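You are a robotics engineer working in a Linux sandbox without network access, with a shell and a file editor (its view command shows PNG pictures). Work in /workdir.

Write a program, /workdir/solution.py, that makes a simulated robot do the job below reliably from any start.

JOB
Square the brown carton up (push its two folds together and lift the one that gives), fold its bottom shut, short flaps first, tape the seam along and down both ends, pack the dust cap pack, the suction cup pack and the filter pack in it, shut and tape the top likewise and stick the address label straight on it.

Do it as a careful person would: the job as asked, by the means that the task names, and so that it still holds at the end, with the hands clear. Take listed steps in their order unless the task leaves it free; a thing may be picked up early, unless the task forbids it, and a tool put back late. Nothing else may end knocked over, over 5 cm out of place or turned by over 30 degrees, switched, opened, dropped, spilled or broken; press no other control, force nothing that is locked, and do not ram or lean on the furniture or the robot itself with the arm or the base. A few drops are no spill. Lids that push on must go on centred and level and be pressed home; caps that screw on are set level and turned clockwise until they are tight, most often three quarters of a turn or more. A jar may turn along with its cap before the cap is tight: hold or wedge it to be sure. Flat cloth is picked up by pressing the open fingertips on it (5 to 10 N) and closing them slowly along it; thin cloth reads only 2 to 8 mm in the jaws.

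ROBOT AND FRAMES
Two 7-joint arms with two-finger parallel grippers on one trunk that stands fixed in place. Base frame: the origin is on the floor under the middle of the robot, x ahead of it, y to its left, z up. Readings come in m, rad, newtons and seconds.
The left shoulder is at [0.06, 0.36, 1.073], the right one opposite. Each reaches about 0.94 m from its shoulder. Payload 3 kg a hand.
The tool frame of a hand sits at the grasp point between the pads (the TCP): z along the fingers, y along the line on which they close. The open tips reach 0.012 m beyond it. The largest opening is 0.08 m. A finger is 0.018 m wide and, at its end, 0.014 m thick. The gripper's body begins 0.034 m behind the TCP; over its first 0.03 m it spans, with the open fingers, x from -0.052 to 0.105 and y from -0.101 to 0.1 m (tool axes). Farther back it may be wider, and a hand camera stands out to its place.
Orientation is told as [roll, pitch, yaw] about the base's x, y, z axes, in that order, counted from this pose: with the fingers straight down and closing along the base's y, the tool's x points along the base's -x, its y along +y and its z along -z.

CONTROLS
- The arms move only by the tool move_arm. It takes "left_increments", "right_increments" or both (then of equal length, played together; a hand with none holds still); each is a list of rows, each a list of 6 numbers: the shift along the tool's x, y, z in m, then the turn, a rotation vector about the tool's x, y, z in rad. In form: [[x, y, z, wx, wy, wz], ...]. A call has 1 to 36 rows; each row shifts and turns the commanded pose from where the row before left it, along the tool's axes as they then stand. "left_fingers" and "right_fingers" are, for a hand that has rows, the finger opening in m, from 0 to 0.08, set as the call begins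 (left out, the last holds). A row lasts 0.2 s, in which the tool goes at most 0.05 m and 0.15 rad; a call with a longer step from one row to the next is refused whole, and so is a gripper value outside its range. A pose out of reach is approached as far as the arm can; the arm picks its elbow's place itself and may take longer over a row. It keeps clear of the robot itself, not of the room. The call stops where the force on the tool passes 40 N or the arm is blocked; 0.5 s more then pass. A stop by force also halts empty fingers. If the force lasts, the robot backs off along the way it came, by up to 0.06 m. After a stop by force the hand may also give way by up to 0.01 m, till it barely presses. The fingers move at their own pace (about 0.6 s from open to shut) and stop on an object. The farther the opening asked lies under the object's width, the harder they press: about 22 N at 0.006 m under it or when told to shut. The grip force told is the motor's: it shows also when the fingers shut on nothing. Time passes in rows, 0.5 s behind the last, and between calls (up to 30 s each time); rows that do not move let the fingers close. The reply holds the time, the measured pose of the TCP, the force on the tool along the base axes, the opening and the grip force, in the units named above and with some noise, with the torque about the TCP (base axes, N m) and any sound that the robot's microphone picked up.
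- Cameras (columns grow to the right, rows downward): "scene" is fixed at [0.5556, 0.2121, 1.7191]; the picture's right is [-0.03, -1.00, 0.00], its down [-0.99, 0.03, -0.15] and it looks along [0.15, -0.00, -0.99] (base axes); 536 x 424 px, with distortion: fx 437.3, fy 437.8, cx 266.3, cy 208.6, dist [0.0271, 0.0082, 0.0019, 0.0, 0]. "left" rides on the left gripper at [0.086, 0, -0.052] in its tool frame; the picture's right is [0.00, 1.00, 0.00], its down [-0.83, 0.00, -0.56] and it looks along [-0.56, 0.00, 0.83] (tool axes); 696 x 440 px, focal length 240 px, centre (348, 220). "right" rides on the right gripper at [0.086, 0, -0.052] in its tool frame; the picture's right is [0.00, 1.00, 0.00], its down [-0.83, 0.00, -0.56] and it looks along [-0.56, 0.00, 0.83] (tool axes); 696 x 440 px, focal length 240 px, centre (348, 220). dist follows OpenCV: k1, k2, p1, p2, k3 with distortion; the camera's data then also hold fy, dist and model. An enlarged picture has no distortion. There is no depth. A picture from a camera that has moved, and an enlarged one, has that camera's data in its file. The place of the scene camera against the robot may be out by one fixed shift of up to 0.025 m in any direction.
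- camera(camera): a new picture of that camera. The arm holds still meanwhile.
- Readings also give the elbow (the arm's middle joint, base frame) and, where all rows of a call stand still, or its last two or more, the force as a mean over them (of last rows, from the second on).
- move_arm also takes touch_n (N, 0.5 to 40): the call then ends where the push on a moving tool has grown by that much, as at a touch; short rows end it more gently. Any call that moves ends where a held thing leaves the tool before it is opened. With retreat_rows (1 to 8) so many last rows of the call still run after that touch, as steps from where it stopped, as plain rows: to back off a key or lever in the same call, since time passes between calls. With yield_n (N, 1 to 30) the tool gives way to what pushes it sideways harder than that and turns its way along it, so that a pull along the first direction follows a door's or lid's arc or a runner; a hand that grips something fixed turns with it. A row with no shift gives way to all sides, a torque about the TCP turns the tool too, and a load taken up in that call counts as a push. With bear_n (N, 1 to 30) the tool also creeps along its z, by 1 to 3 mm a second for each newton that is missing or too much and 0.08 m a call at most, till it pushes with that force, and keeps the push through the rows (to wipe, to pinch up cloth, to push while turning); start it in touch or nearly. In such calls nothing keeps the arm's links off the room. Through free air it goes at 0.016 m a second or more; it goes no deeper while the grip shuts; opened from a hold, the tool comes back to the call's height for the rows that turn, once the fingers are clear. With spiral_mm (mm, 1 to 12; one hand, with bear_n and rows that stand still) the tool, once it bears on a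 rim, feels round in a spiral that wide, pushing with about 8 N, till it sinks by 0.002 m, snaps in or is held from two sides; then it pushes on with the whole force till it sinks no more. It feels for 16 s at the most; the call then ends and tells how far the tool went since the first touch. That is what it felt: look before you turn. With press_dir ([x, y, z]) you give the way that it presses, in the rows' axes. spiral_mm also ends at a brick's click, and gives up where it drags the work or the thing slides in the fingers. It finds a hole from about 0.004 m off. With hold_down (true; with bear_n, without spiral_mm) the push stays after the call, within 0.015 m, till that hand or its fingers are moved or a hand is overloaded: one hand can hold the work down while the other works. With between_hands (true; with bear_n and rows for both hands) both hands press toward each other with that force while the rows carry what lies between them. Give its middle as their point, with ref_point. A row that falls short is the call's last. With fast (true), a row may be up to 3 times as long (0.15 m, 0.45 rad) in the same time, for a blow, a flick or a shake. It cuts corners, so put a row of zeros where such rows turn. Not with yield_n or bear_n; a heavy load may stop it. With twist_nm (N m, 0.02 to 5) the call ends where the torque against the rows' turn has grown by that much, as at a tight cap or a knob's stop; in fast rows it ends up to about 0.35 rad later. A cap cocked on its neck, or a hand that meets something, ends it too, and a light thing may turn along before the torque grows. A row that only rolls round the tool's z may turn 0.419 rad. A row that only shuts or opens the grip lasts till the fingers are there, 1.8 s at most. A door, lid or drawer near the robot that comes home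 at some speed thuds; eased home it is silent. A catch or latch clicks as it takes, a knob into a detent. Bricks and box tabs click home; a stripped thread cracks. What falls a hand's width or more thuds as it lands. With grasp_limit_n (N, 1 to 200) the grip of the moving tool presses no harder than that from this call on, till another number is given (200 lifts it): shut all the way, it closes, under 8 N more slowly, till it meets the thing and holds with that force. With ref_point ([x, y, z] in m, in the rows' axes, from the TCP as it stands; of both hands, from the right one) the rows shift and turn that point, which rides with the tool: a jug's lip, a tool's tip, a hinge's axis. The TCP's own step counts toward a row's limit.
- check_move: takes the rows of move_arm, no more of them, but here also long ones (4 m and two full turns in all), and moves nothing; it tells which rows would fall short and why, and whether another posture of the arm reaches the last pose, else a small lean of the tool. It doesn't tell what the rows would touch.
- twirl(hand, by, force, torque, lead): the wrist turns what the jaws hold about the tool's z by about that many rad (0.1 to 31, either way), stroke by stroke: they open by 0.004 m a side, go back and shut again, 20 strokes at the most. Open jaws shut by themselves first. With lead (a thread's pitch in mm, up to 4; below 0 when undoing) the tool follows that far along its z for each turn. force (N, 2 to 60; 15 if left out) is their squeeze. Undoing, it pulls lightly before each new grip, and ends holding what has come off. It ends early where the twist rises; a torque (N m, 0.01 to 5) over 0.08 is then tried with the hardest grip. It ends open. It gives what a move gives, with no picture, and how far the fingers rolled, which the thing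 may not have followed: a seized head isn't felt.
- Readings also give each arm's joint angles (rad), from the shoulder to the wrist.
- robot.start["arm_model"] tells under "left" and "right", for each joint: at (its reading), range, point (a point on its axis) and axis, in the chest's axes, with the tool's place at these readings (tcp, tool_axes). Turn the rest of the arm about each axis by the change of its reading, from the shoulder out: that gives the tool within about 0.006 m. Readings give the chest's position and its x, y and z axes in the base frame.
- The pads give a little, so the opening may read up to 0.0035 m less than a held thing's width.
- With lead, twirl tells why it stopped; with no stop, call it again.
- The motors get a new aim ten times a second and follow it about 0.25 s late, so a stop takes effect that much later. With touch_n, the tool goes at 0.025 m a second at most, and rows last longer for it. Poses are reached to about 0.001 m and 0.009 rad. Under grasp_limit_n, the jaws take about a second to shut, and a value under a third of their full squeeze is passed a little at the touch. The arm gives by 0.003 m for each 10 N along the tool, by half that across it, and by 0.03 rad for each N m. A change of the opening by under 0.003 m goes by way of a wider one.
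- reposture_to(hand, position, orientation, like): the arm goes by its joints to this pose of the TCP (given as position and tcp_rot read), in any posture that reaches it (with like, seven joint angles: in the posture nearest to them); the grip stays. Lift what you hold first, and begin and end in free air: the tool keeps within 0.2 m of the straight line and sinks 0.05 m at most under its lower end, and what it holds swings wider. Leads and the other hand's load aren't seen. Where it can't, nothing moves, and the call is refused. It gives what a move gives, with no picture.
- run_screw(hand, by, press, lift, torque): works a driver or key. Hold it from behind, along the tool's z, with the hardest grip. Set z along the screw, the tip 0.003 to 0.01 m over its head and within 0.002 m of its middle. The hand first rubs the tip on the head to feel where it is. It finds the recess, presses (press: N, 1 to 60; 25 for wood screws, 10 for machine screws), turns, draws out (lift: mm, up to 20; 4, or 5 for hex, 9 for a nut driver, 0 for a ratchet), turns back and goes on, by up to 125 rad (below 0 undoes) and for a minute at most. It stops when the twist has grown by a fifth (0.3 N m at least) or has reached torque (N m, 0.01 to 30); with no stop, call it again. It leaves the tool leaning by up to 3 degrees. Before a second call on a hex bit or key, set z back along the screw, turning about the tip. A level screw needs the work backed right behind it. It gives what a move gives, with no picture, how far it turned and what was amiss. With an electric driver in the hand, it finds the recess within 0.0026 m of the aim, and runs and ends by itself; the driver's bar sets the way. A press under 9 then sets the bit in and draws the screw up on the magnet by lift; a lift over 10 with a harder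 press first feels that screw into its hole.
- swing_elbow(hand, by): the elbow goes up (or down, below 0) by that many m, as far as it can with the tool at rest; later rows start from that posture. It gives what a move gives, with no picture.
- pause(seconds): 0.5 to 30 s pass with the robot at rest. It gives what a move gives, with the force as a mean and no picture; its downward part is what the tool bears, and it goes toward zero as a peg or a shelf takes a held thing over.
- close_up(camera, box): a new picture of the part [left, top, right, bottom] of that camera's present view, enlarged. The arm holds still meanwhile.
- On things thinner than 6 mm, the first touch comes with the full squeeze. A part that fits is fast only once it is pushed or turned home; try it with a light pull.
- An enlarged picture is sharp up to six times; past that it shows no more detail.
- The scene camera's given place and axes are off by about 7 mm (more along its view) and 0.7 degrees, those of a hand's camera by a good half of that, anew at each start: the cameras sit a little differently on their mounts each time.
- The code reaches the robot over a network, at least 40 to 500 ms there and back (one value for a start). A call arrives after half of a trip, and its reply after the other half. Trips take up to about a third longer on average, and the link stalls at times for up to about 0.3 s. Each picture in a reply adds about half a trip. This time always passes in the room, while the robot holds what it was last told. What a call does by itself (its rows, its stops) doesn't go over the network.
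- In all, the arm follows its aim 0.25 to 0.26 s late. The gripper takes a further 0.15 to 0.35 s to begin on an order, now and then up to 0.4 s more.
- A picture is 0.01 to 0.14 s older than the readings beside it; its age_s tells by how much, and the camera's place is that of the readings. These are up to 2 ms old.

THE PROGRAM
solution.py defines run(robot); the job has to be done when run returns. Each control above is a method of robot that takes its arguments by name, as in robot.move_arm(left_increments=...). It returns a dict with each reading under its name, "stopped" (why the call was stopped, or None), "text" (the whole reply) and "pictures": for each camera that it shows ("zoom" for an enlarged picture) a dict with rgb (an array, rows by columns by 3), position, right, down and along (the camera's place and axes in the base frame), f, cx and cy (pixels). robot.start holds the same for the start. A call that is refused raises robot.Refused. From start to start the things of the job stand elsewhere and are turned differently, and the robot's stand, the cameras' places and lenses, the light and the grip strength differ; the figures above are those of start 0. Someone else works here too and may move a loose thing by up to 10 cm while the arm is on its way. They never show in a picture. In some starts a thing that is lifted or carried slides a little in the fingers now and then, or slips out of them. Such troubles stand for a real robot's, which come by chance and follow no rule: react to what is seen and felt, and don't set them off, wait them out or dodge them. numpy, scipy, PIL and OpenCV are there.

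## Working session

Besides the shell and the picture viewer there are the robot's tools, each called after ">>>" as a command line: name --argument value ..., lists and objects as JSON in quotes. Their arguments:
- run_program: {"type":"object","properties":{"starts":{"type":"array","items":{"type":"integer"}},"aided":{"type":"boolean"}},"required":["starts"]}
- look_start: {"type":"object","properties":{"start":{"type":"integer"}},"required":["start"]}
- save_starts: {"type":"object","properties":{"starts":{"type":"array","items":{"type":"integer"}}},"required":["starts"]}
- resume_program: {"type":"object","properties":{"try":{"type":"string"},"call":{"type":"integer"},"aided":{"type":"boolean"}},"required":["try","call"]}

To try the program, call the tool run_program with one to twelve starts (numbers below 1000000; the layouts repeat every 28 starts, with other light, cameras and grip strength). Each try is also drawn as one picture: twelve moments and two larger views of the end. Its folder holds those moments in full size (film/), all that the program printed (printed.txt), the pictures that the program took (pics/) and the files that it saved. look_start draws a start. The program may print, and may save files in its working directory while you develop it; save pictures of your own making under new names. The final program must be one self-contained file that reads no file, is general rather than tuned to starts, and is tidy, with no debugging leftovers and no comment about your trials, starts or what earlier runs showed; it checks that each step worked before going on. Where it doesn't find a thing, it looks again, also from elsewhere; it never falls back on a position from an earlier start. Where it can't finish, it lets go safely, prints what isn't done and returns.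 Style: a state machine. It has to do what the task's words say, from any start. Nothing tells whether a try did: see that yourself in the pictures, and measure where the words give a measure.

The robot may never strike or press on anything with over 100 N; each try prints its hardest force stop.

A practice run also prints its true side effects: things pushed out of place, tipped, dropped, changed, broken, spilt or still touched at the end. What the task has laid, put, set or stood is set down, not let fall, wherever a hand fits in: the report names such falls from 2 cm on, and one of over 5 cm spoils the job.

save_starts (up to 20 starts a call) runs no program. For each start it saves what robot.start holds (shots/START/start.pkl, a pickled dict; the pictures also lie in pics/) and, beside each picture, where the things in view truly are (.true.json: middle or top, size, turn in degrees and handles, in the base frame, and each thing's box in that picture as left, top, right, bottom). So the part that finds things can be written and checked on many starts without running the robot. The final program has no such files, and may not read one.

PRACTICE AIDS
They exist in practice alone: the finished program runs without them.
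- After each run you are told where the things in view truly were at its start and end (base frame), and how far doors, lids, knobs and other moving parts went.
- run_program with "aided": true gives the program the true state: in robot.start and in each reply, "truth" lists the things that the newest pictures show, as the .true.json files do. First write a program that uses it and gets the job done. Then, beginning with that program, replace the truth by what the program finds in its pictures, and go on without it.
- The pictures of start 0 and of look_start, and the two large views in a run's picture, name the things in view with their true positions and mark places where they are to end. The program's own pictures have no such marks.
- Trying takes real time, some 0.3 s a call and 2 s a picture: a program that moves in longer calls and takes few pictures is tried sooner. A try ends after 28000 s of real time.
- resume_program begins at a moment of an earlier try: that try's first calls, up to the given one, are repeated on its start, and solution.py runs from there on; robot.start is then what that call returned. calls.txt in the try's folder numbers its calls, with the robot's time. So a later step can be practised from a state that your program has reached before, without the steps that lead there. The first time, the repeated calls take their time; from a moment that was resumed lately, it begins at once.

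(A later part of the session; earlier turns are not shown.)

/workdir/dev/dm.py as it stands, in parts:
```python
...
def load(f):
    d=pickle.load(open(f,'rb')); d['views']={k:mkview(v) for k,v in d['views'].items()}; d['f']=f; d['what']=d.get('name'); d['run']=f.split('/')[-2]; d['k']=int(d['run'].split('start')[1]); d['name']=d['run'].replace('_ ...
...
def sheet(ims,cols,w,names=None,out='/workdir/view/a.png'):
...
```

View /workdir/view/a.png

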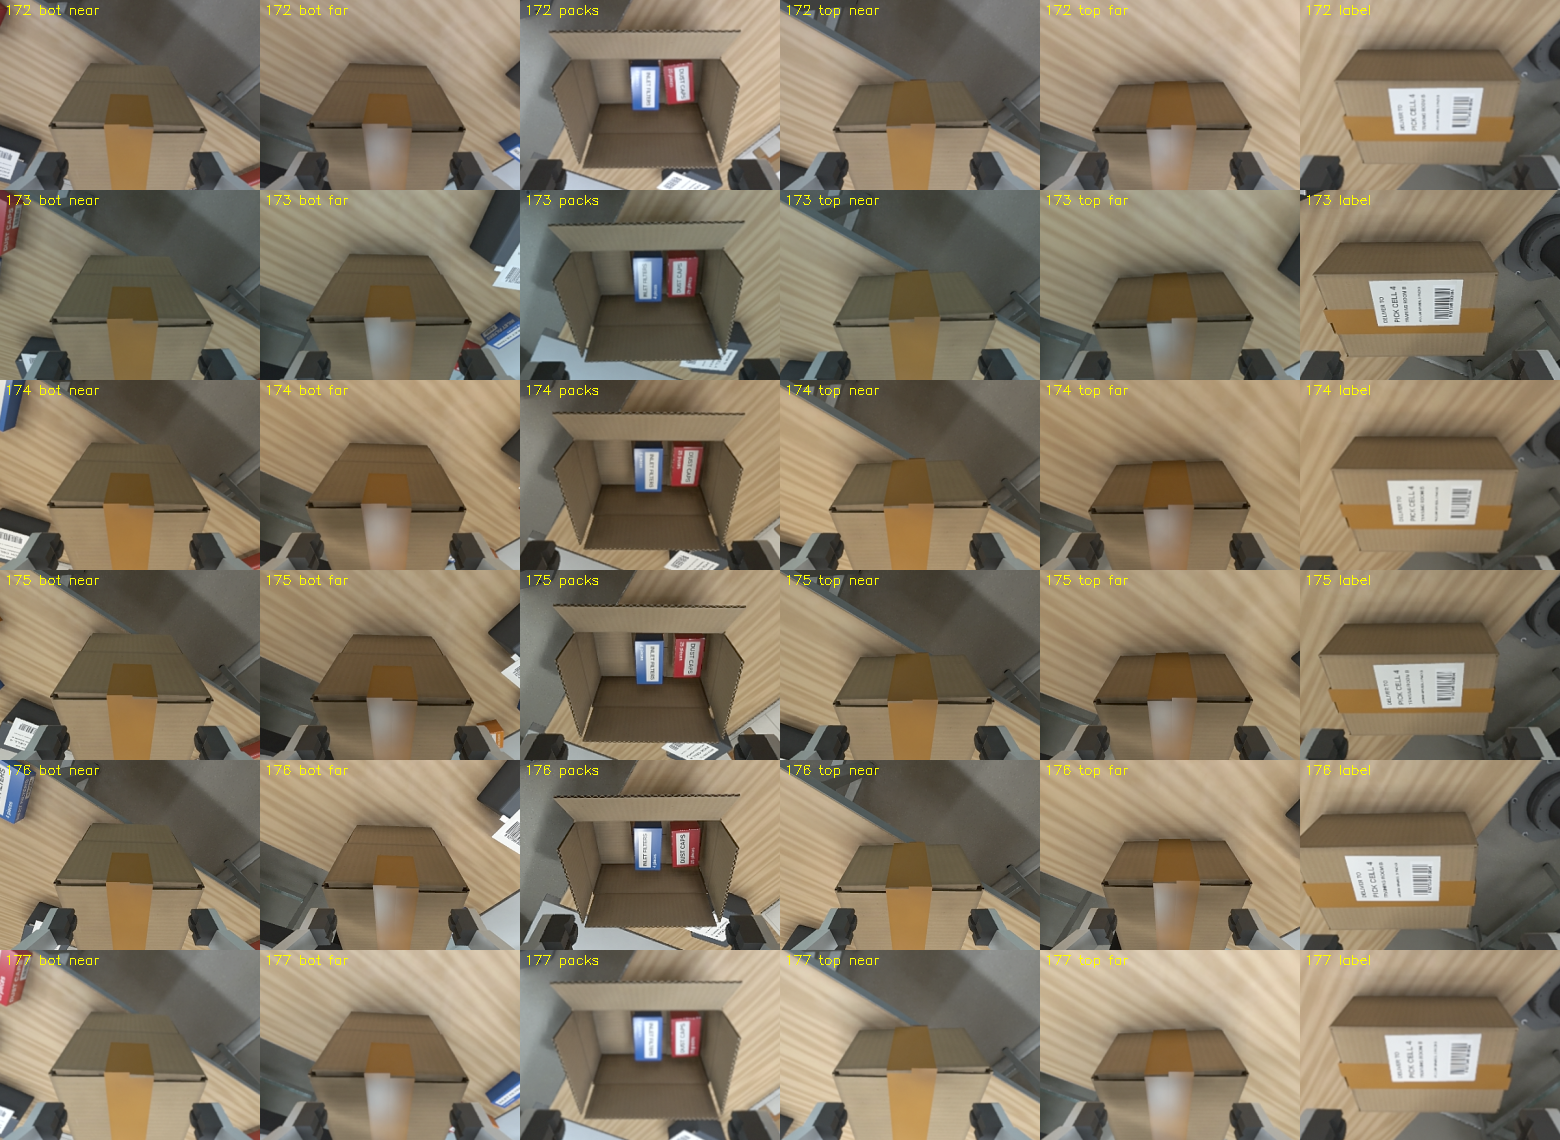

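View /workdir/view/b.png

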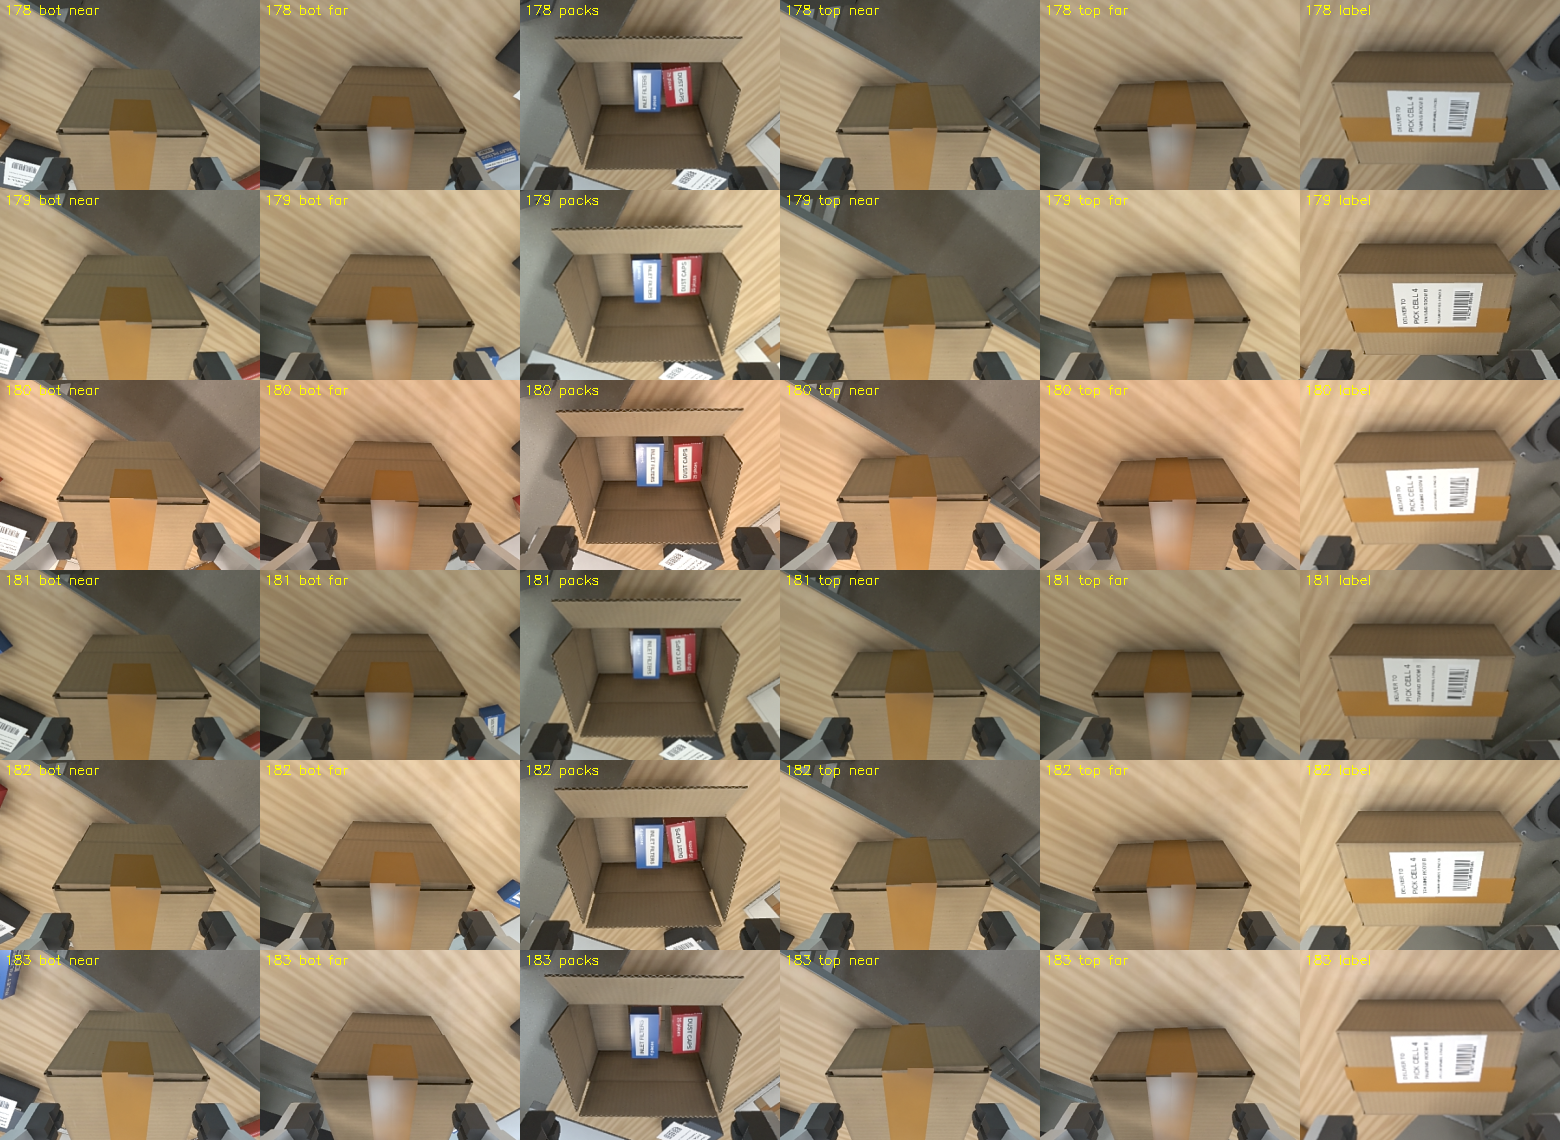

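>>> run_program --starts '[184,185,186,187,188,189,190,191,192,193,194,195]'

```text
start 184: the program ran to its end; ended at 1408 s after 550 calls; force stops 0; side effects: none; picture: runs/109_start184/film.png
truly, at the start (base frame, m): dust cap pack middle [0.708, -0.02, 0.76], turned -30.0 degrees; brown carton inside top [0.742, 0.341, 0.818], turned -128.0 degrees; suction cup pack middle [0.85, -0.109, 0.758], turned 35.0 degrees; filter pack middle [0.634, -0.13, 0.756], turned 29.0 degrees; address label middle [0.851, 0.021, 0.815], turned -89.0 degrees; brown carton back bottom flap middle [0.615, 0.249, 0.751], turned to 0.0 degrees (shut 90.0, open 0.0); brown carton right bottom flap middle [0.597, 0.219, 0.744], turned to -0.0 degrees (shut 90.0, open 0.0); brown carton back wall middle [0.684, 0.197, 0.751], turned to 178.0 degrees (shut 90.0, open 0.0); brown carton front bottom flap middle [0.707, 0.368, 0.742], turned to 0.0 degrees (shut 90.0, open 0.0); brown carton right wall middle [0.662, 0.169, 0.744], turned to 2.0 degrees (shut 90.0, open 0.0); brown carton left bottom flap middle [0.731, 0.394, 0.748], turned to 0.0 degrees (shut 90.0, open 0.0); brown carton left wall middle [0.797, 0.343, 0.748], turned to 2.0 degrees (shut 90.0, open 0.0); brown carton back top flap middle [0.752, 0.144, 0.751], turned to 0.0 degrees (shut 90.0, open 0.0); brown carton right top flap middle [0.728, 0.119, 0.744], turned to -0.0 degrees (shut 90.0, open 0.0); label feeder middle [0.877, 0.022, 0.777], turned -89.0 degrees; brown carton front top flap middle [0.844, 0.263, 0.742], turned to 0.0 degrees (shut 90.0, open 0.0)
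truly, at the end (base frame, m): brown carton middle [0.572, 0.267, 0.79], turned 31.0 degrees; address label middle [0.621, 0.173, 0.84], turned -58.0 degrees; red tape gun middle [0.751, 0.663, 0.769], turned -26.0 degrees; brown carton front top flap middle [0.591, 0.234, 0.838], turned to 90.2 degrees (shut 90.0, open 0.0); brown carton right top flap middle [0.676, 0.239, 0.834], turned to 90.0 degrees (shut 90.0, open 0.0)
truly, parts that move: brown carton back bottom flap turns from 90 (shut) to 0 (open) degrees: 0 at the start, 0 to 90.3 on the way, 90 at the end; brown carton right bottom flap turns from 90 (shut) to 0 (open) degrees: -0 at the start, -0 to 129.9 on the way, 89.7 at the end; brown carton back wall turns from 90 (shut) to 0 (open) degrees: 178 at the start, 47.7 to 178 on the way, 91.4 at the end; brown carton front bottom flap turns from 90 (shut) to 0 (open) degrees: 0 at the start, 0 to 90.3 on the way, 90 at the end; brown carton right wall turns from 90 (shut) to 0 (open) degrees: 2 at the start, 2 to 132.3 on the way, 88.6 at the end; brown carton left bottom flap turns from 90 (shut) to 0 (open) degrees: 0 at the start, 0 to 118.7 on the way, 89.7 at the end; brown carton left wall turns from 90 (shut) to 0 (open) degrees: 2 at the start, 2 to 132.3 on the way, 88.6 at the end; brown carton back top flap turns from 90 (shut) to 0 (open) degrees: 0 at the start, -1.2 to 90.3 on the way, 90.3 at the end
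pack: the suction cup pack is not in the hand

start 185: the program ran to its end; ended at 1371 s after 511 calls; force stops 0; side effects: none; picture: runs/109_start185/film.png
truly, at the start (base frame, m): dust cap pack middle [0.608, -0.052, 0.76], turned -105.0 degrees; brown carton inside top [0.584, 0.424, 0.818], turned -84.0 degrees; suction cup pack middle [0.682, 0.111, 0.758], turned 93.0 degrees; filter pack middle [0.699, -0.192, 0.756], turned 141.0 degrees; address label middle [0.851, -0.009, 0.815], turned -65.0 degrees; brown carton left bottom flap middle [0.54, 0.454, 0.748], turned to 0.0 degrees (shut 90.0, open 0.0); brown carton front bottom flap middle [0.54, 0.419, 0.742], turned to 0.0 degrees (shut 90.0, open 0.0); brown carton back bottom flap middle [0.557, 0.27, 0.751], turned to 0.0 degrees (shut 90.0, open 0.0); brown carton left wall middle [0.622, 0.463, 0.748], turned to 2.0 degrees (shut 90.0, open 0.0); brown carton back wall middle [0.643, 0.28, 0.751], turned to 178.0 degrees (shut 90.0, open 0.0); brown carton right bottom flap middle [0.565, 0.236, 0.744], turned to -0.0 degrees (shut 90.0, open 0.0); brown carton left top flap middle [0.704, 0.473, 0.748], turned to 0.0 degrees (shut 90.0, open 0.0); brown carton front top flap middle [0.712, 0.438, 0.742], turned to 0.0 degrees (shut 90.0, open 0.0); brown carton back top flap middle [0.728, 0.289, 0.751], turned to 0.0 degrees (shut 90.0, open 0.0)
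truly, at the end (base frame, m): brown carton middle [0.583, 0.263, 0.79], turned 33.0 degrees; address label middle [0.634, 0.171, 0.84], turned -57.0 degrees; red tape gun middle [0.722, 0.639, 0.769], turned -1.0 degrees; brown carton front top flap middle [0.604, 0.23, 0.838], turned to 90.1 degrees (shut 90.0, open 0.0)
truly, parts that move: brown carton left bottom flap turns from 90 (shut) to 0 (open) degrees: 0 at the start, 0 to 114.9 on the way, 89.7 at the end; brown carton front bottom flap turns from 90 (shut) to 0 (open) degrees: 0 at the start, 0 to 90.3 on the way, 90 at the end; brown carton back bottom flap turns from 90 (shut) to 0 (open) degrees: 0 at the start, 0 to 90.3 on the way, 90 at the end; brown carton left wall turns from 90 (shut) to 0 (open) degrees: 2 at the start, 2 to 130.7 on the way, 88.7 at the end; brown carton back wall turns from 90 (shut) to 0 (open) degrees: 178 at the start, 49.3 to 178 on the way, 91.3 at the end; brown carton right bottom flap turns from 90 (shut) to 0 (open) degrees: -0 at the start, -0 to 124.2 on the way, 89.7 at the end; brown carton left top flap turns from 90 (shut) to 0 (open) degrees: 0 at the start, 0 to 115.3 on the way, 89.9 at the end; brown carton front top flap turns from 90 (shut) to 0 (open) degrees: 0 at the start, -78.5 to 90.3 on the way, 90.1 at the end

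start 186: the program ran to its end; ended at 1356 s after 527 calls; force stops 0; side effects: none; picture: runs/109_start186/film.png
truly, at the start (base frame, m): dust cap pack middle [0.575, 0.001, 0.76], turned 89.0 degrees; brown carton inside top [0.678, 0.38, 0.818], turned -90.0 degrees; suction cup pack middle [0.767, 0.038, 0.758], turned 76.0 degrees; filter pack middle [0.789, -0.132, 0.756], turned -27.0 degrees; address label middle [0.855, -0.005, 0.815], turned -90.0 degrees; brown carton left bottom flap middle [0.638, 0.415, 0.748], turned to 0.0 degrees (shut 90.0, open 0.0); brown carton front bottom flap middle [0.634, 0.38, 0.742], turned to 0.0 degrees (shut 90.0, open 0.0); brown carton back bottom flap middle [0.634, 0.23, 0.751], turned to 0.0 degrees (shut 90.0, open 0.0); brown carton right bottom flap middle [0.638, 0.195, 0.744], turned to -0.0 degrees (shut 90.0, open 0.0); brown carton left wall middle [0.72, 0.415, 0.748], turned to 2.0 degrees (shut 90.0, open 0.0); label feeder middle [0.881, -0.005, 0.777], turned -90.0 degrees; brown carton back wall middle [0.72, 0.23, 0.751], turned to 178.0 degrees (shut 90.0, open 0.0); brown carton right wall middle [0.72, 0.194, 0.744], turned to 2.0 degrees (shut 90.0, open 0.0)
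truly, at the end (base frame, m): brown carton middle [0.584, 0.261, 0.79], turned 31.0 degrees; address label middle [0.635, 0.169, 0.84], turned -59.0 degrees; red tape gun middle [0.735, 0.62, 0.769], turned -10.0 degrees; brown carton front top flap middle [0.604, 0.228, 0.838], turned to 90.1 degrees (shut 90.0, open 0.0)
truly, parts that move: brown carton left bottom flap turns from 90 (shut) to 0 (open) degrees: 0 at the start, 0 to 118.1 on the way, 89.7 at the end; brown carton front bottom flap turns from 90 (shut) to 0 (open) degrees: 0 at the start, 0 to 90.3 on the way, 90 at the end; brown carton back bottom flap turns from 90 (shut) to 0 (open) degrees: 0 at the start, 0 to 90.3 on the way, 90 at the end; brown carton right bottom flap turns from 90 (shut) to 0 (open) degrees: -0 at the start, -0 to 121.6 on the way, 89.7 at the end; brown carton left wall turns from 90 (shut) to 0 (open) degrees: 2 at the start, 2 to 135 on the way, 87.5 at the end; brown carton back wall turns from 90 (shut) to 0 (open) degrees: 178 at the start, 45 to 178 on the way, 92.5 at the end; brown carton right wall turns from 90 (shut) to 0 (open) degrees: 2 at the start, 2 to 135 on the way, 87.5 at the end; brown carton left top flap turns from 90 (shut) to 0 (open) degrees: 0 at the start, 0 to 115 on the way, 89.9 at the end

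start 187: the program ran to its end; ended at 1191 s after 500 calls; force stops 0; side effects: none; picture: runs/109_start187/film.png
truly, at the start (base frame, m): dust cap pack middle [0.658, -0.007, 0.76], turned -98.0 degrees; brown carton inside top [0.703, 0.338, 0.818], turned -100.0 degrees; suction cup pack middle [0.623, -0.124, 0.758], turned -102.0 degrees; filter pack middle [0.76, -0.028, 0.756], turned -103.0 degrees; address label middle [0.885, -0.027, 0.815], turned -97.0 degrees; brown carton back bottom flap middle [0.634, 0.199, 0.751], turned to 0.0 degrees (shut 90.0, open 0.0); brown carton right bottom flap middle [0.631, 0.163, 0.744], turned to -0.0 degrees (shut 90.0, open 0.0); brown carton front bottom flap middle [0.66, 0.346, 0.742], turned to 0.0 degrees (shut 90.0, open 0.0); brown carton left bottom flap middle [0.67, 0.38, 0.748], turned to 0.0 degrees (shut 90.0, open 0.0); brown carton back wall middle [0.719, 0.184, 0.751], turned to 178.0 degrees (shut 90.0, open 0.0); brown carton right wall middle [0.712, 0.149, 0.744], turned to 2.0 degrees (shut 90.0, open 0.0); brown carton left wall middle [0.751, 0.366, 0.748], turned to 2.0 degrees (shut 90.0, open 0.0); brown carton back top flap middle [0.804, 0.168, 0.751], turned to 0.0 degrees (shut 90.0, open 0.0); brown carton right top flap middle [0.794, 0.135, 0.744], turned to -0.0 degrees (shut 90.0, open 0.0)
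truly, at the end (base frame, m): brown carton middle [0.585, 0.265, 0.79], turned 32.0 degrees; address label middle [0.631, 0.174, 0.84], turned -56.0 degrees; red tape gun middle [0.742, 0.65, 0.769], turned -21.0 degrees; brown carton front top flap middle [0.605, 0.233, 0.838], turned to 90.2 degrees (shut 90.0, open 0.0)
truly, parts that move: brown carton back bottom flap turns from 90 (shut) to 0 (open) degrees: 0 at the start, 0 to 90.3 on the way, 90 at the end; brown carton right bottom flap turns from 90 (shut) to 0 (open) degrees: -0 at the start, -0 to 115.2 on the way, 89.7 at the end; brown carton front bottom flap turns from 90 (shut) to 0 (open) degrees: 0 at the start, 0 to 90.3 on the way, 90 at the end; brown carton left bottom flap turns from 90 (shut) to 0 (open) degrees: 0 at the start, 0 to 125.8 on the way, 89.7 at the end; brown carton back wall turns from 90 (shut) to 0 (open) degrees: 178 at the start, 45 to 178 on the way, 89.3 at the end; brown carton right wall turns from 90 (shut) to 0 (open) degrees: 2 at the start, 2 to 135 on the way, 90.7 at the end; brown carton left wall turns from 90 (shut) to 0 (open) degrees: 2 at the start, 2 to 135 on the way, 90.7 at the end; brown carton back top flap turns from 90 (shut) to 0 (open) degrees: 0 at the start, -2.1 to 90.3 on the way, 90.3 at the end

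start 188: the program ran to its end; ended at 1159 s after 491 calls; force stops 0; side effects: none; picture: runs/109_start188/film.png
truly, at the start (base frame, m): dust cap pack middle [0.563, 0.02, 0.76], turned -89.0 degrees; brown carton inside top [0.715, 0.388, 0.818], turned -103.0 degrees; suction cup pack middle [0.667, -0.102, 0.758], turned 172.0 degrees; filter pack middle [0.668, -0.005, 0.756], turned 79.0 degrees; address label middle [0.841, -0.066, 0.815], turned -100.0 degrees; brown carton left bottom flap middle [0.683, 0.431, 0.748], turned to 0.0 degrees (shut 90.0, open 0.0); brown carton front bottom flap middle [0.671, 0.398, 0.742], turned to 0.0 degrees (shut 90.0, open 0.0); brown carton back bottom flap middle [0.638, 0.251, 0.751], turned to 0.0 degrees (shut 90.0, open 0.0); brown carton left wall middle [0.763, 0.413, 0.748], turned to 2.0 degrees (shut 90.0, open 0.0); red tape gun middle [0.723, 0.615, 0.769], turned -2.0 degrees; brown carton right bottom flap middle [0.635, 0.216, 0.744], turned to -0.0 degrees (shut 90.0, open 0.0); brown carton back wall middle [0.723, 0.232, 0.751], turned to 178.0 degrees (shut 90.0, open 0.0)
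truly, at the end (base frame, m): brown carton middle [0.583, 0.261, 0.79], turned 32.0 degrees; address label middle [0.636, 0.168, 0.84], turned -58.0 degrees; red tape gun middle [0.72, 0.613, 0.769], turned -2.0 degrees; brown carton front top flap middle [0.604, 0.229, 0.838], turned to 90.2 degrees (shut 90.0, open 0.0)
truly, parts that move: brown carton left bottom flap turns from 90 (shut) to 0 (open) degrees: 0 at the start, 0 to 112.9 on the way, 89.7 at the end; brown carton front bottom flap turns from 90 (shut) to 0 (open) degrees: 0 at the start, 0 to 90.3 on the way, 90 at the end; brown carton back bottom flap turns from 90 (shut) to 0 (open) degrees: 0 at the start, 0 to 90.3 on the way, 90 at the end; brown carton left wall turns from 90 (shut) to 0 (open) degrees: 2 at the start, 2 to 134.6 on the way, 87.5 at the end; brown carton right bottom flap turns from 90 (shut) to 0 (open) degrees: -0 at the start, -0 to 129.2 on the way, 89.7 at the end; brown carton back wall turns from 90 (shut) to 0 (open) degrees: 178 at the start, 45.4 to 178 on the way, 92.5 at the end; brown carton right top flap turns from 90 (shut) to 0 (open) degrees: -0 at the start, -0 to 117.5 on the way, 90 at the end; brown carton left top flap turns from 90 (shut) to 0 (open) degrees: 0 at the start, 0 to 121.1 on the way, 90 at the end

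start 189: the program ran to its end; ended at 1470 s after 533 calls; force stops 0; side effects: none; picture: runs/109_start189/film.png
truly, at the start (base frame, m): dust cap pack middle [0.724, -0.059, 0.76], turned 5.0 degrees; brown carton inside top [0.684, 0.416, 0.818], turned -102.0 degrees; suction cup pack middle [0.74, 0.038, 0.758], turned -111.0 degrees; filter pack middle [0.652, -0.18, 0.756], turned 15.0 degrees; address label middle [0.878, -0.017, 0.815], turned -74.0 degrees; brown carton back bottom flap middle [0.609, 0.279, 0.751], turned to 0.0 degrees (shut 90.0, open 0.0); brown carton front bottom flap middle [0.641, 0.425, 0.742], turned to 0.0 degrees (shut 90.0, open 0.0); brown carton left bottom flap middle [0.652, 0.459, 0.748], turned to 0.0 degrees (shut 90.0, open 0.0); brown carton right bottom flap middle [0.605, 0.244, 0.744], turned to -0.0 degrees (shut 90.0, open 0.0); brown carton back wall middle [0.693, 0.26, 0.751], turned to 178.0 degrees (shut 90.0, open 0.0); brown carton left wall middle [0.733, 0.441, 0.748], turned to 2.0 degrees (shut 90.0, open 0.0)
truly, at the end (base frame, m): brown carton middle [0.586, 0.266, 0.79], turned 33.0 degrees; address label middle [0.635, 0.173, 0.84], turned -56.0 degrees; brown carton front top flap middle [0.607, 0.234, 0.838], turned to 90.1 degrees (shut 90.0, open 0.0); red tape gun middle [0.827, 0.645, 0.769], turned 1.0 degrees; brown carton right top flap middle [0.69, 0.242, 0.834], turned to 89.9 degrees (shut 90.0, open 0.0)
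truly, parts that move: brown carton back bottom flap turns from 90 (shut) to 0 (open) degrees: 0 at the start, 0 to 90.3 on the way, 90 at the end; brown carton front bottom flap turns from 90 (shut) to 0 (open) degrees: 0 at the start, 0 to 90.3 on the way, 90 at the end; brown carton left bottom flap turns from 90 (shut) to 0 (open) degrees: 0 at the start, 0 to 114.8 on the way, 89.7 at the end; brown carton right bottom flap turns from 90 (shut) to 0 (open) degrees: -0 at the start, -0 to 126.8 on the way, 89.7 at the end; brown carton back wall turns from 90 (shut) to 0 (open) degrees: 178 at the start, 49.7 to 178 on the way, 90.2 at the end; brown carton left wall turns from 90 (shut) to 0 (open) degrees: 2 at the start, 2 to 130.3 on the way, 89.8 at the end; brown carton left top flap turns from 90 (shut) to 0 (open) degrees: 0 at the start, 0 to 122.5 on the way, 89.9 at the end; brown carton right wall turns from 90 (shut) to 0 (open) degrees: 2 at the start, 2 to 90.3 on the way, 89.8 at the end
clear_packs: the dust cap pack is not in the hand

start 190: the program ran to its end; ended at 2166 s after 864 calls; force stops 0; side effects: none; picture: runs/109_start190/film.png
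truly, at the start (base frame, m): dust cap pack middle [0.687, 0.014, 0.76], turned 7.0 degrees; brown carton inside top [0.674, 0.361, 0.818], turned -79.0 degrees; suction cup pack middle [0.856, -0.144, 0.758], turned 124.0 degrees; filter pack middle [0.723, -0.097, 0.756], turned 99.0 degrees; address label middle [0.843, -0.011, 0.815], turned -70.0 degrees; brown carton left bottom flap middle [0.628, 0.387, 0.748], turned to 0.0 degrees (shut 90.0, open 0.0); brown carton front bottom flap middle [0.631, 0.352, 0.742], turned to 0.0 degrees (shut 90.0, open 0.0); brown carton back bottom flap middle [0.66, 0.205, 0.751], turned to 0.0 degrees (shut 90.0, open 0.0); brown carton left wall middle [0.708, 0.403, 0.748], turned to 2.0 degrees (shut 90.0, open 0.0); brown carton right bottom flap middle [0.671, 0.171, 0.744], turned to -0.0 degrees (shut 90.0, open 0.0); brown carton back wall middle [0.745, 0.222, 0.751], turned to 178.0 degrees (shut 90.0, open 0.0); brown carton right wall middle [0.752, 0.187, 0.744], turned to 2.0 degrees (shut 90.0, open 0.0); brown carton left top flap middle [0.789, 0.42, 0.748], turned to 0.0 degrees (shut 90.0, open 0.0); brown carton front top flap middle [0.8, 0.386, 0.742], turned to 0.0 degrees (shut 90.0, open 0.0); brown carton back top flap middle [0.829, 0.239, 0.751], turned to 0.0 degrees (shut 90.0, open 0.0)
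truly, at the end (base frame, m): brown carton middle [0.578, 0.253, 0.79], turned 33.0 degrees; filter pack middle [0.618, 0.193, 0.795], turned 122.0 degrees; address label middle [0.843, -0.011, 0.815], turned -70.0 degrees; brown carton front top flap middle [0.594, 0.227, 0.861], turned to 52.9 degrees (shut 90.0, open 0.0)
truly, parts that move: brown carton left bottom flap turns from 90 (shut) to 0 (open) degrees: 0 at the start, 0 to 127.6 on the way, 89.7 at the end; brown carton front bottom flap turns from 90 (shut) to 0 (open) degrees: 0 at the start, 0 to 90.3 on the way, 90 at the end; brown carton back bottom flap turns from 90 (shut) to 0 (open) degrees: 0 at the start, 0 to 90.3 on the way, 90 at the end; brown carton left wall turns from 90 (shut) to 0 (open) degrees: 2 at the start, 2 to 130.4 on the way, 88 at the end; brown carton right bottom flap turns from 90 (shut) to 0 (open) degrees: -0 at the start, -0 to 113 on the way, 89.7 at the end; brown carton back wall turns from 90 (shut) to 0 (open) degrees: 178 at the start, 49.6 to 178 on the way, 92 at the end; brown carton right wall turns from 90 (shut) to 0 (open) degrees: 2 at the start, 2 to 130.4 on the way, 88 at the end; brown carton left top flap turns from 90 (shut) to 0 (open) degrees: 0 at the start, 0 to 114.4 on the way, 88.6 at the end
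pack: stopped in row 5 (right hand): the held thing left the tool; the commanded pose is now the measured one
pack: stopped in row 14 (left hand): the held thing left the tool; the commanded pose is now the measured one
fetch_gun: stopped in row 12 (left hand): the held thing left the tool; the commanded pose is now the measured one
recovering: a pose was out of reach
recovering: a pose was out of reach
recovering: a pose was out of reach
fetch_gun: a pose was out of reach
recovering: a pose was out of reach
recovering: a pose was out of reach
recovering: a pose was out of reach
fetch_gun: a pose was out of reach
recovering: a pose was out of reach
recovering: a pose was out of reach
recovering: a pose was out of reach
fetch_gun: a pose was out of reach
recovering: a pose was out of reach
recovering: a pose was out of reach
recovering: a pose was out of reach
fetch_gun: a pose was out of reach
recovering: a pose was out of reach
recovering: a pose was out of reach
recovering: a pose was out of reach
Not done: shut and tape the top, stick the label on

start 191: the program ran to its end; ended at 1357 s after 559 calls; force stops 0; side effects: none; picture: runs/109_start191/film.png
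truly, at the start (base frame, m): dust cap pack middle [0.655, -0.074, 0.76], turned 82.0 degrees; brown carton inside top [0.622, 0.31, 0.818], turned -94.0 degrees; suction cup pack middle [0.864, -0.116, 0.758], turned -101.0 degrees; filter pack middle [0.785, -0.115, 0.756], turned 81.0 degrees; address label middle [0.818, 0.03, 0.815], turned -105.0 degrees; brown carton left bottom flap middle [0.584, 0.348, 0.748], turned to 0.0 degrees (shut 90.0, open 0.0); brown carton front bottom flap middle [0.578, 0.313, 0.742], turned to 0.0 degrees (shut 90.0, open 0.0); brown carton back bottom flap middle [0.569, 0.164, 0.751], turned to 0.0 degrees (shut 90.0, open 0.0); brown carton left wall middle [0.666, 0.343, 0.748], turned to 2.0 degrees (shut 90.0, open 0.0); brown carton back wall middle [0.655, 0.158, 0.751], turned to 178.0 degrees (shut 90.0, open 0.0); brown carton right wall middle [0.653, 0.123, 0.744], turned to 2.0 degrees (shut 90.0, open 0.0); brown carton left top flap middle [0.748, 0.338, 0.748], turned to 0.0 degrees (shut 90.0, open 0.0); brown carton front top flap middle [0.75, 0.303, 0.742], turned to 0.0 degrees (shut 90.0, open 0.0); brown carton back top flap middle [0.741, 0.153, 0.751], turned to 0.0 degrees (shut 90.0, open 0.0); brown carton right top flap middle [0.735, 0.118, 0.744], turned to -0.0 degrees (shut 90.0, open 0.0)
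truly, at the end (base frame, m): brown carton middle [0.583, 0.334, 0.79], turned 32.0 degrees; address label middle [0.631, 0.244, 0.84], turned -58.0 degrees; brown carton front top flap middle [0.603, 0.302, 0.838], turned to 90.1 degrees (shut 90.0, open 0.0); red tape gun middle [0.741, 0.646, 0.769], turned -19.0 degrees; brown carton right top flap middle [0.688, 0.308, 0.834], turned to 89.9 degrees (shut 90.0, open 0.0); brown carton right wall middle [0.72, 0.328, 0.79], turned to 88.8 degrees (shut 90.0, open 0.0); brown carton left top flap middle [0.562, 0.231, 0.834], turned to 89.9 degrees (shut 90.0, open 0.0); brown carton back top flap middle [0.646, 0.237, 0.838], turned to 90.2 degrees (shut 90.0, open 0.0)
truly, parts that move: brown carton left bottom flap turns from 90 (shut) to 0 (open) degrees: 0 at the start, 0 to 126.4 on the way, 89.7 at the end; brown carton front bottom flap turns from 90 (shut) to 0 (open) degrees: 0 at the start, 0 to 90.3 on the way, 90 at the end; brown carton back bottom flap turns from 90 (shut) to 0 (open) degrees: 0 at the start, 0 to 90.3 on the way, 90 at the end; brown carton left wall turns from 90 (shut) to 0 (open) degrees: 2 at the start, 2 to 131.4 on the way, 88.8 at the end; brown carton back wall turns from 90 (shut) to 0 (open) degrees: 178 at the start, 48.6 to 178 on the way, 91.2 at the end; brown carton right wall turns from 90 (shut) to 0 (open) degrees: 2 at the start, 2 to 90.2 on the way, 88.8 at the end; brown carton left top flap turns from 90 (shut) to 0 (open) degrees: 0 at the start, 0 to 116.8 on the way, 89.9 at the end; brown carton front top flap turns from 90 (shut) to 0 (open) degrees: 0 at the start, -84.5 to 90.3 on the way, 90.1 at the end
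clear_packs: stopped in row 12 (left hand): the held thing left the tool; the commanded pose is now the measured one
pack: stopped in row 26 (right hand): the held thing left the tool; the commanded pose is now the measured one
pack: stopped in row 5 (left hand): the held thing left the tool; the commanded pose is now the measured one

start 192: the program ran to its end; ended at 1396 s after 561 calls; force stops 0; side effects: none; picture: runs/109_start192/film.png
truly, at the start (base frame, m): dust cap pack middle [0.681, 0.041, 0.76], turned 30.0 degrees; brown carton inside top [0.747, 0.379, 0.818], turned -118.0 degrees; suction cup pack middle [0.643, -0.1, 0.758], turned 102.0 degrees; filter pack middle [0.823, -0.105, 0.756], turned -16.0 degrees; address label middle [0.853, 0.015, 0.815], turned -86.0 degrees; brown carton back bottom flap middle [0.638, 0.266, 0.751], turned to 0.0 degrees (shut 90.0, open 0.0); brown carton front bottom flap middle [0.708, 0.399, 0.742], turned to 0.0 degrees (shut 90.0, open 0.0); brown carton right bottom flap middle [0.625, 0.234, 0.744], turned to -0.0 degrees (shut 90.0, open 0.0); brown carton left bottom flap middle [0.727, 0.428, 0.748], turned to 0.0 degrees (shut 90.0, open 0.0); brown carton back wall middle [0.714, 0.226, 0.751], turned to 178.0 degrees (shut 90.0, open 0.0); brown carton right wall middle [0.698, 0.195, 0.744], turned to 2.0 degrees (shut 90.0, open 0.0); brown carton left wall middle [0.8, 0.39, 0.748], turned to 2.0 degrees (shut 90.0, open 0.0); red tape gun middle [0.721, 0.633, 0.769], turned -2.0 degrees
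truly, at the end (base frame, m): brown carton middle [0.584, 0.261, 0.79], turned 33.0 degrees; address label middle [0.635, 0.168, 0.84], turned -58.0 degrees; red tape gun middle [0.722, 0.632, 0.769], turned -3.0 degrees; brown carton front top flap middle [0.604, 0.229, 0.838], turned to 90.2 degrees (shut 90.0, open 0.0)
truly, parts that move: brown carton back bottom flap turns from 90 (shut) to 0 (open) degrees: 0 at the start, 0 to 90.3 on the way, 90 at the end; brown carton front bottom flap turns from 90 (shut) to 0 (open) degrees: 0 at the start, 0 to 90.3 on the way, 90 at the end; brown carton right bottom flap turns from 90 (shut) to 0 (open) degrees: -0 at the start, -0 to 126.5 on the way, 89.7 at the end; brown carton left bottom flap turns from 90 (shut) to 0 (open) degrees: 0 at the start, 0 to 111.8 on the way, 89.7 at the end; brown carton back wall turns from 90 (shut) to 0 (open) degrees: 178 at the start, 48.4 to 178 on the way, 90.7 at the end; brown carton right wall turns from 90 (shut) to 0 (open) degrees: 2 at the start, 2 to 131.6 on the way, 89.3 at the end; brown carton left wall turns from 90 (shut) to 0 (open) degrees: 2 at the start, 2 to 131.6 on the way, 89.3 at the end; brown carton back top flap turns from 90 (shut) to 0 (open) degrees: 0 at the start, -2.7 to 90.3 on the way, 90.3 at the end
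pack: the dust cap pack is not in the hand
return_gun: stopped in row 26 (left hand): the held thing left the tool; the commanded pose is now the measured one

start 193: the program ran to its end; ended at 1381 s after 506 calls; force stops 0; side effects: none; picture: runs/109_start193/film.png
truly, at the start (base frame, m): dust cap pack middle [0.584, -0.121, 0.76], turned 152.0 degrees; brown carton inside top [0.671, 0.407, 0.818], turned -94.0 degrees; suction cup pack middle [0.893, 0.115, 0.758], turned 15.0 degrees; filter pack middle [0.757, -0.038, 0.756], turned 171.0 degrees; address label middle [0.855, -0.005, 0.815], turned -90.0 degrees; brown carton front bottom flap middle [0.627, 0.41, 0.742], turned to 0.0 degrees (shut 90.0, open 0.0); brown carton left bottom flap middle [0.633, 0.445, 0.748], turned to 0.0 degrees (shut 90.0, open 0.0); brown carton back bottom flap middle [0.617, 0.261, 0.751], turned to 0.0 degrees (shut 90.0, open 0.0); brown carton left wall middle [0.715, 0.439, 0.748], turned to 2.0 degrees (shut 90.0, open 0.0); brown carton back wall middle [0.703, 0.255, 0.751], turned to 178.0 degrees (shut 90.0, open 0.0); brown carton right wall middle [0.701, 0.22, 0.744], turned to 2.0 degrees (shut 90.0, open 0.0); brown carton left top flap middle [0.798, 0.434, 0.748], turned to 0.0 degrees (shut 90.0, open 0.0); brown carton front top flap middle [0.799, 0.399, 0.742], turned to 0.0 degrees (shut 90.0, open 0.0); brown carton back top flap middle [0.789, 0.249, 0.751], turned to 0.0 degrees (shut 90.0, open 0.0); brown carton right top flap middle [0.783, 0.214, 0.744], turned to -0.0 degrees (shut 90.0, open 0.0); red tape gun middle [0.734, 0.622, 0.769], turned -10.0 degrees
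truly, at the end (base frame, m): brown carton middle [0.585, 0.261, 0.79], turned 31.0 degrees; address label middle [0.631, 0.171, 0.84], turned -57.0 degrees; red tape gun middle [0.736, 0.618, 0.769], turned -11.0 degrees; brown carton front top flap middle [0.604, 0.229, 0.838], turned to 90.2 degrees (shut 90.0, open 0.0)
truly, parts that move: brown carton front bottom flap turns from 90 (shut) to 0 (open) degrees: 0 at the start, 0 to 90.3 on the way, 90 at the end; brown carton left bottom flap turns from 90 (shut) to 0 (open) degrees: 0 at the start, 0 to 117 on the way, 89.7 at the end; brown carton back bottom flap turns from 90 (shut) to 0 (open) degrees: 0 at the start, 0 to 90.3 on the way, 90 at the end; brown carton left wall turns from 90 (shut) to 0 (open) degrees: 2 at the start, 2 to 130.8 on the way, 88.7 at the end; brown carton back wall turns from 90 (shut) to 0 (open) degrees: 178 at the start, 49.2 to 178 on the way, 91.3 at the end; brown carton right wall turns from 90 (shut) to 0 (open) degrees: 2 at the start, 2 to 130.8 on the way, 88.7 at the end; brown carton left top flap turns from 90 (shut) to 0 (open) degrees: 0 at the start, 0 to 114.4 on the way, 89.9 at the end; brown carton front top flap turns from 90 (shut) to 0 (open) degrees: 0 at the start, -84.1 to 90.3 on the way, 90.2 at the end
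return_gun: stopped in row 33 (left hand): the held thing left the tool; the commanded pose is now the measured one

start 194: the program ran to its end; ended at 1289 s after 505 calls; force stops 0; side effects: none; picture: runs/109_start194/film.png
truly, at the start (base frame, m): dust cap pack middle [0.691, -0.008, 0.76], turned 43.0 degrees; brown carton inside top [0.678, 0.38, 0.818], turned -90.0 degrees; suction cup pack middle [0.641, -0.182, 0.758], turned -102.0 degrees; filter pack middle [0.773, -0.157, 0.756], turned -164.0 degrees; address label middle [0.855, -0.005, 0.815], turned -90.0 degrees; brown carton back bottom flap middle [0.634, 0.23, 0.751], turned to 0.0 degrees (shut 90.0, open 0.0); brown carton front bottom flap middle [0.634, 0.38, 0.742], turned to 0.0 degrees (shut 90.0, open 0.0); brown carton left bottom flap middle [0.638, 0.415, 0.748], turned to 0.0 degrees (shut 90.0, open 0.0); brown carton back wall middle [0.72, 0.23, 0.751], turned to 178.0 degrees (shut 90.0, open 0.0); brown carton right wall middle [0.72, 0.194, 0.744], turned to 2.0 degrees (shut 90.0, open 0.0); brown carton left wall middle [0.72, 0.415, 0.748], turned to 2.0 degrees (shut 90.0, open 0.0)
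truly, at the end (base frame, m): brown carton middle [0.586, 0.266, 0.79], turned 33.0 degrees; address label middle [0.634, 0.173, 0.84], turned -58.0 degrees; red tape gun middle [0.732, 0.622, 0.769], turned -10.0 degrees; brown carton front top flap middle [0.606, 0.234, 0.838], turned to 90.2 degrees (shut 90.0, open 0.0); brown carton right top flap middle [0.691, 0.242, 0.834], turned to 90.0 degrees (shut 90.0, open 0.0)
truly, parts that move: brown carton back bottom flap turns from 90 (shut) to 0 (open) degrees: 0 at the start, 0 to 90.3 on the way, 90 at the end; brown carton front bottom flap turns from 90 (shut) to 0 (open) degrees: 0 at the start, 0 to 90.3 on the way, 90 at the end; brown carton left bottom flap turns from 90 (shut) to 0 (open) degrees: 0 at the start, 0 to 119.5 on the way, 89.7 at the end; brown carton back wall turns from 90 (shut) to 0 (open) degrees: 178 at the start, 45 to 178 on the way, 91.4 at the end; brown carton right wall turns from 90 (shut) to 0 (open) degrees: 2 at the start, 2 to 135 on the way, 88.6 at the end; brown carton left wall turns from 90 (shut) to 0 (open) degrees: 2 at the start, 2 to 135 on the way, 88.6 at the end; brown carton left top flap turns from 90 (shut) to 0 (open) degrees: 0 at the start, 0 to 118.7 on the way, 90 at the end; brown carton front top flap turns from 90 (shut) to 0 (open) degrees: 0 at the start, -82.6 to 90.3 on the way, 90.2 at the end

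start 195: the program ran to its end; ended at 1182 s after 502 calls; force stops 1, the hardest at 40 N; side effects: none; picture: runs/109_start195/film.png
truly, at the start (base frame, m): dust cap pack middle [0.64, 0.021, 0.76], turned -87.0 degrees; brown carton inside top [0.708, 0.34, 0.818], turned -89.0 degrees; suction cup pack middle [0.743, -0.003, 0.758], turned -118.0 degrees; filter pack middle [0.799, -0.136, 0.756], turned -11.0 degrees; address label middle [0.894, -0.008, 0.815], turned -97.0 degrees; brown carton front bottom flap middle [0.664, 0.339, 0.742], turned to 0.0 degrees (shut 90.0, open 0.0); brown carton left bottom flap middle [0.667, 0.374, 0.748], turned to 0.0 degrees (shut 90.0, open 0.0); brown carton back bottom flap middle [0.666, 0.189, 0.751], turned to 0.0 degrees (shut 90.0, open 0.0); brown carton right bottom flap middle [0.671, 0.154, 0.744], turned to -0.0 degrees (shut 90.0, open 0.0); brown carton left wall middle [0.749, 0.376, 0.748], turned to 2.0 degrees (shut 90.0, open 0.0); brown carton back wall middle [0.753, 0.191, 0.751], turned to 178.0 degrees (shut 90.0, open 0.0)
truly, at the end (base frame, m): brown carton middle [0.585, 0.262, 0.79], turned 32.0 degrees; address label middle [0.635, 0.172, 0.84], turned -55.0 degrees; red tape gun middle [0.77, 0.653, 0.769], turned 2.0 degrees; brown carton front top flap middle [0.606, 0.23, 0.838], turned to 90.2 degrees (shut 90.0, open 0.0)
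truly, parts that move: brown carton front bottom flap turns from 90 (shut) to 0 (open) degrees: 0 at the start, 0 to 90.3 on the way, 90 at the end; brown carton left bottom flap turns from 90 (shut) to 0 (open) degrees: 0 at the start, 0 to 114.5 on the way, 89.7 at the end; brown carton back bottom flap turns from 90 (shut) to 0 (open) degrees: 0 at the start, 0 to 90.3 on the way, 90 at the end; brown carton right bottom flap turns from 90 (shut) to 0 (open) degrees: -0 at the start, -0 to 128.3 on the way, 89.7 at the end; brown carton left wall turns from 90 (shut) to 0 (open) degrees: 2 at the start, 2 to 135 on the way, 87.9 at the end; brown carton back wall turns from 90 (shut) to 0 (open) degrees: 178 at the start, 45 to 178 on the way, 92.1 at the end; brown carton right wall turns from 90 (shut) to 0 (open) degrees: 2 at the start, 2 to 135 on the way, 87.9 at the end; brown carton left top flap turns from 90 (shut) to 0 (open) degrees: 0 at the start, 0 to 117.6 on the way, 90 at the end
```

```bash
cd /workdir; cp solution.py dev/solution_108.py; python3 - <<'E'
import sys; sys.path.insert(0,'/workdir/dev')
from dm import *
P=sorted(glob.glob('/workdir/runs/109_start190/pics/*_left.png'))
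o=[]
for p in P:
    n=int(p.split('/')[-1].split('_')[0])
    if n>480:
        j=json.load(open(p[:-4]+'.json')); k=[k for k in j if 'pos' in k][0]; o.append('%d:%s'%(n,np.round(j[k],2).tolist()))
print(' '.join(o[:26])); print(list(j))
Q=[p for p in P if int(p.split('/')[-1].split('_')[0])>480][:16]
sheet([cv2.imread(p)[:,:,::-1] for p in Q],4,348,[p.split('/')[-1] for p in Q])
E
```

```text
500:[0.51, 0.37, 1.05] 503:[0.68, 0.6, 0.99] 516:[0.52, 0.47, 1.13] 518:[0.54, 0.71, 1.15] 522:[0.78, 0.54, 1.09] 538:[0.52, 0.47, 1.13] 540:[0.54, 0.71, 1.15] 543:[0.78, 0.54, 1.09] 560:[0.51, 0.47, 1.13] 562:[0.54, 0.71, 1.15] 565:[0.77, 0.54, 1.09] 583:[0.51, 0.37, 1.05] 586:[0.79, 0.54, 1.02] 602:[0.51, 0.47, 1.13] 604:[0.54, 0.71, 1.15] 608:[0.78, 0.54, 1.09] 624:[0.52, 0.47, 1.13] 626:[0.54, 0.71, 1.15] 629:[0.78, 0.54, 1.09] 646:[0.52, 0.47, 1.13] 648:[0.54, 0.71, 1.15] 651:[0.77, 0.54, 1.09] 668:[0.51, 0.37, 1.05] 672:[0.78, 0.53, 1.02] 688:[0.51, 0.47, 1.13] 690:[0.54, 0.71, 1.15]
['position', 'right', 'down', 'along', 'f', 'cx', 'cy', 'age_s']
```

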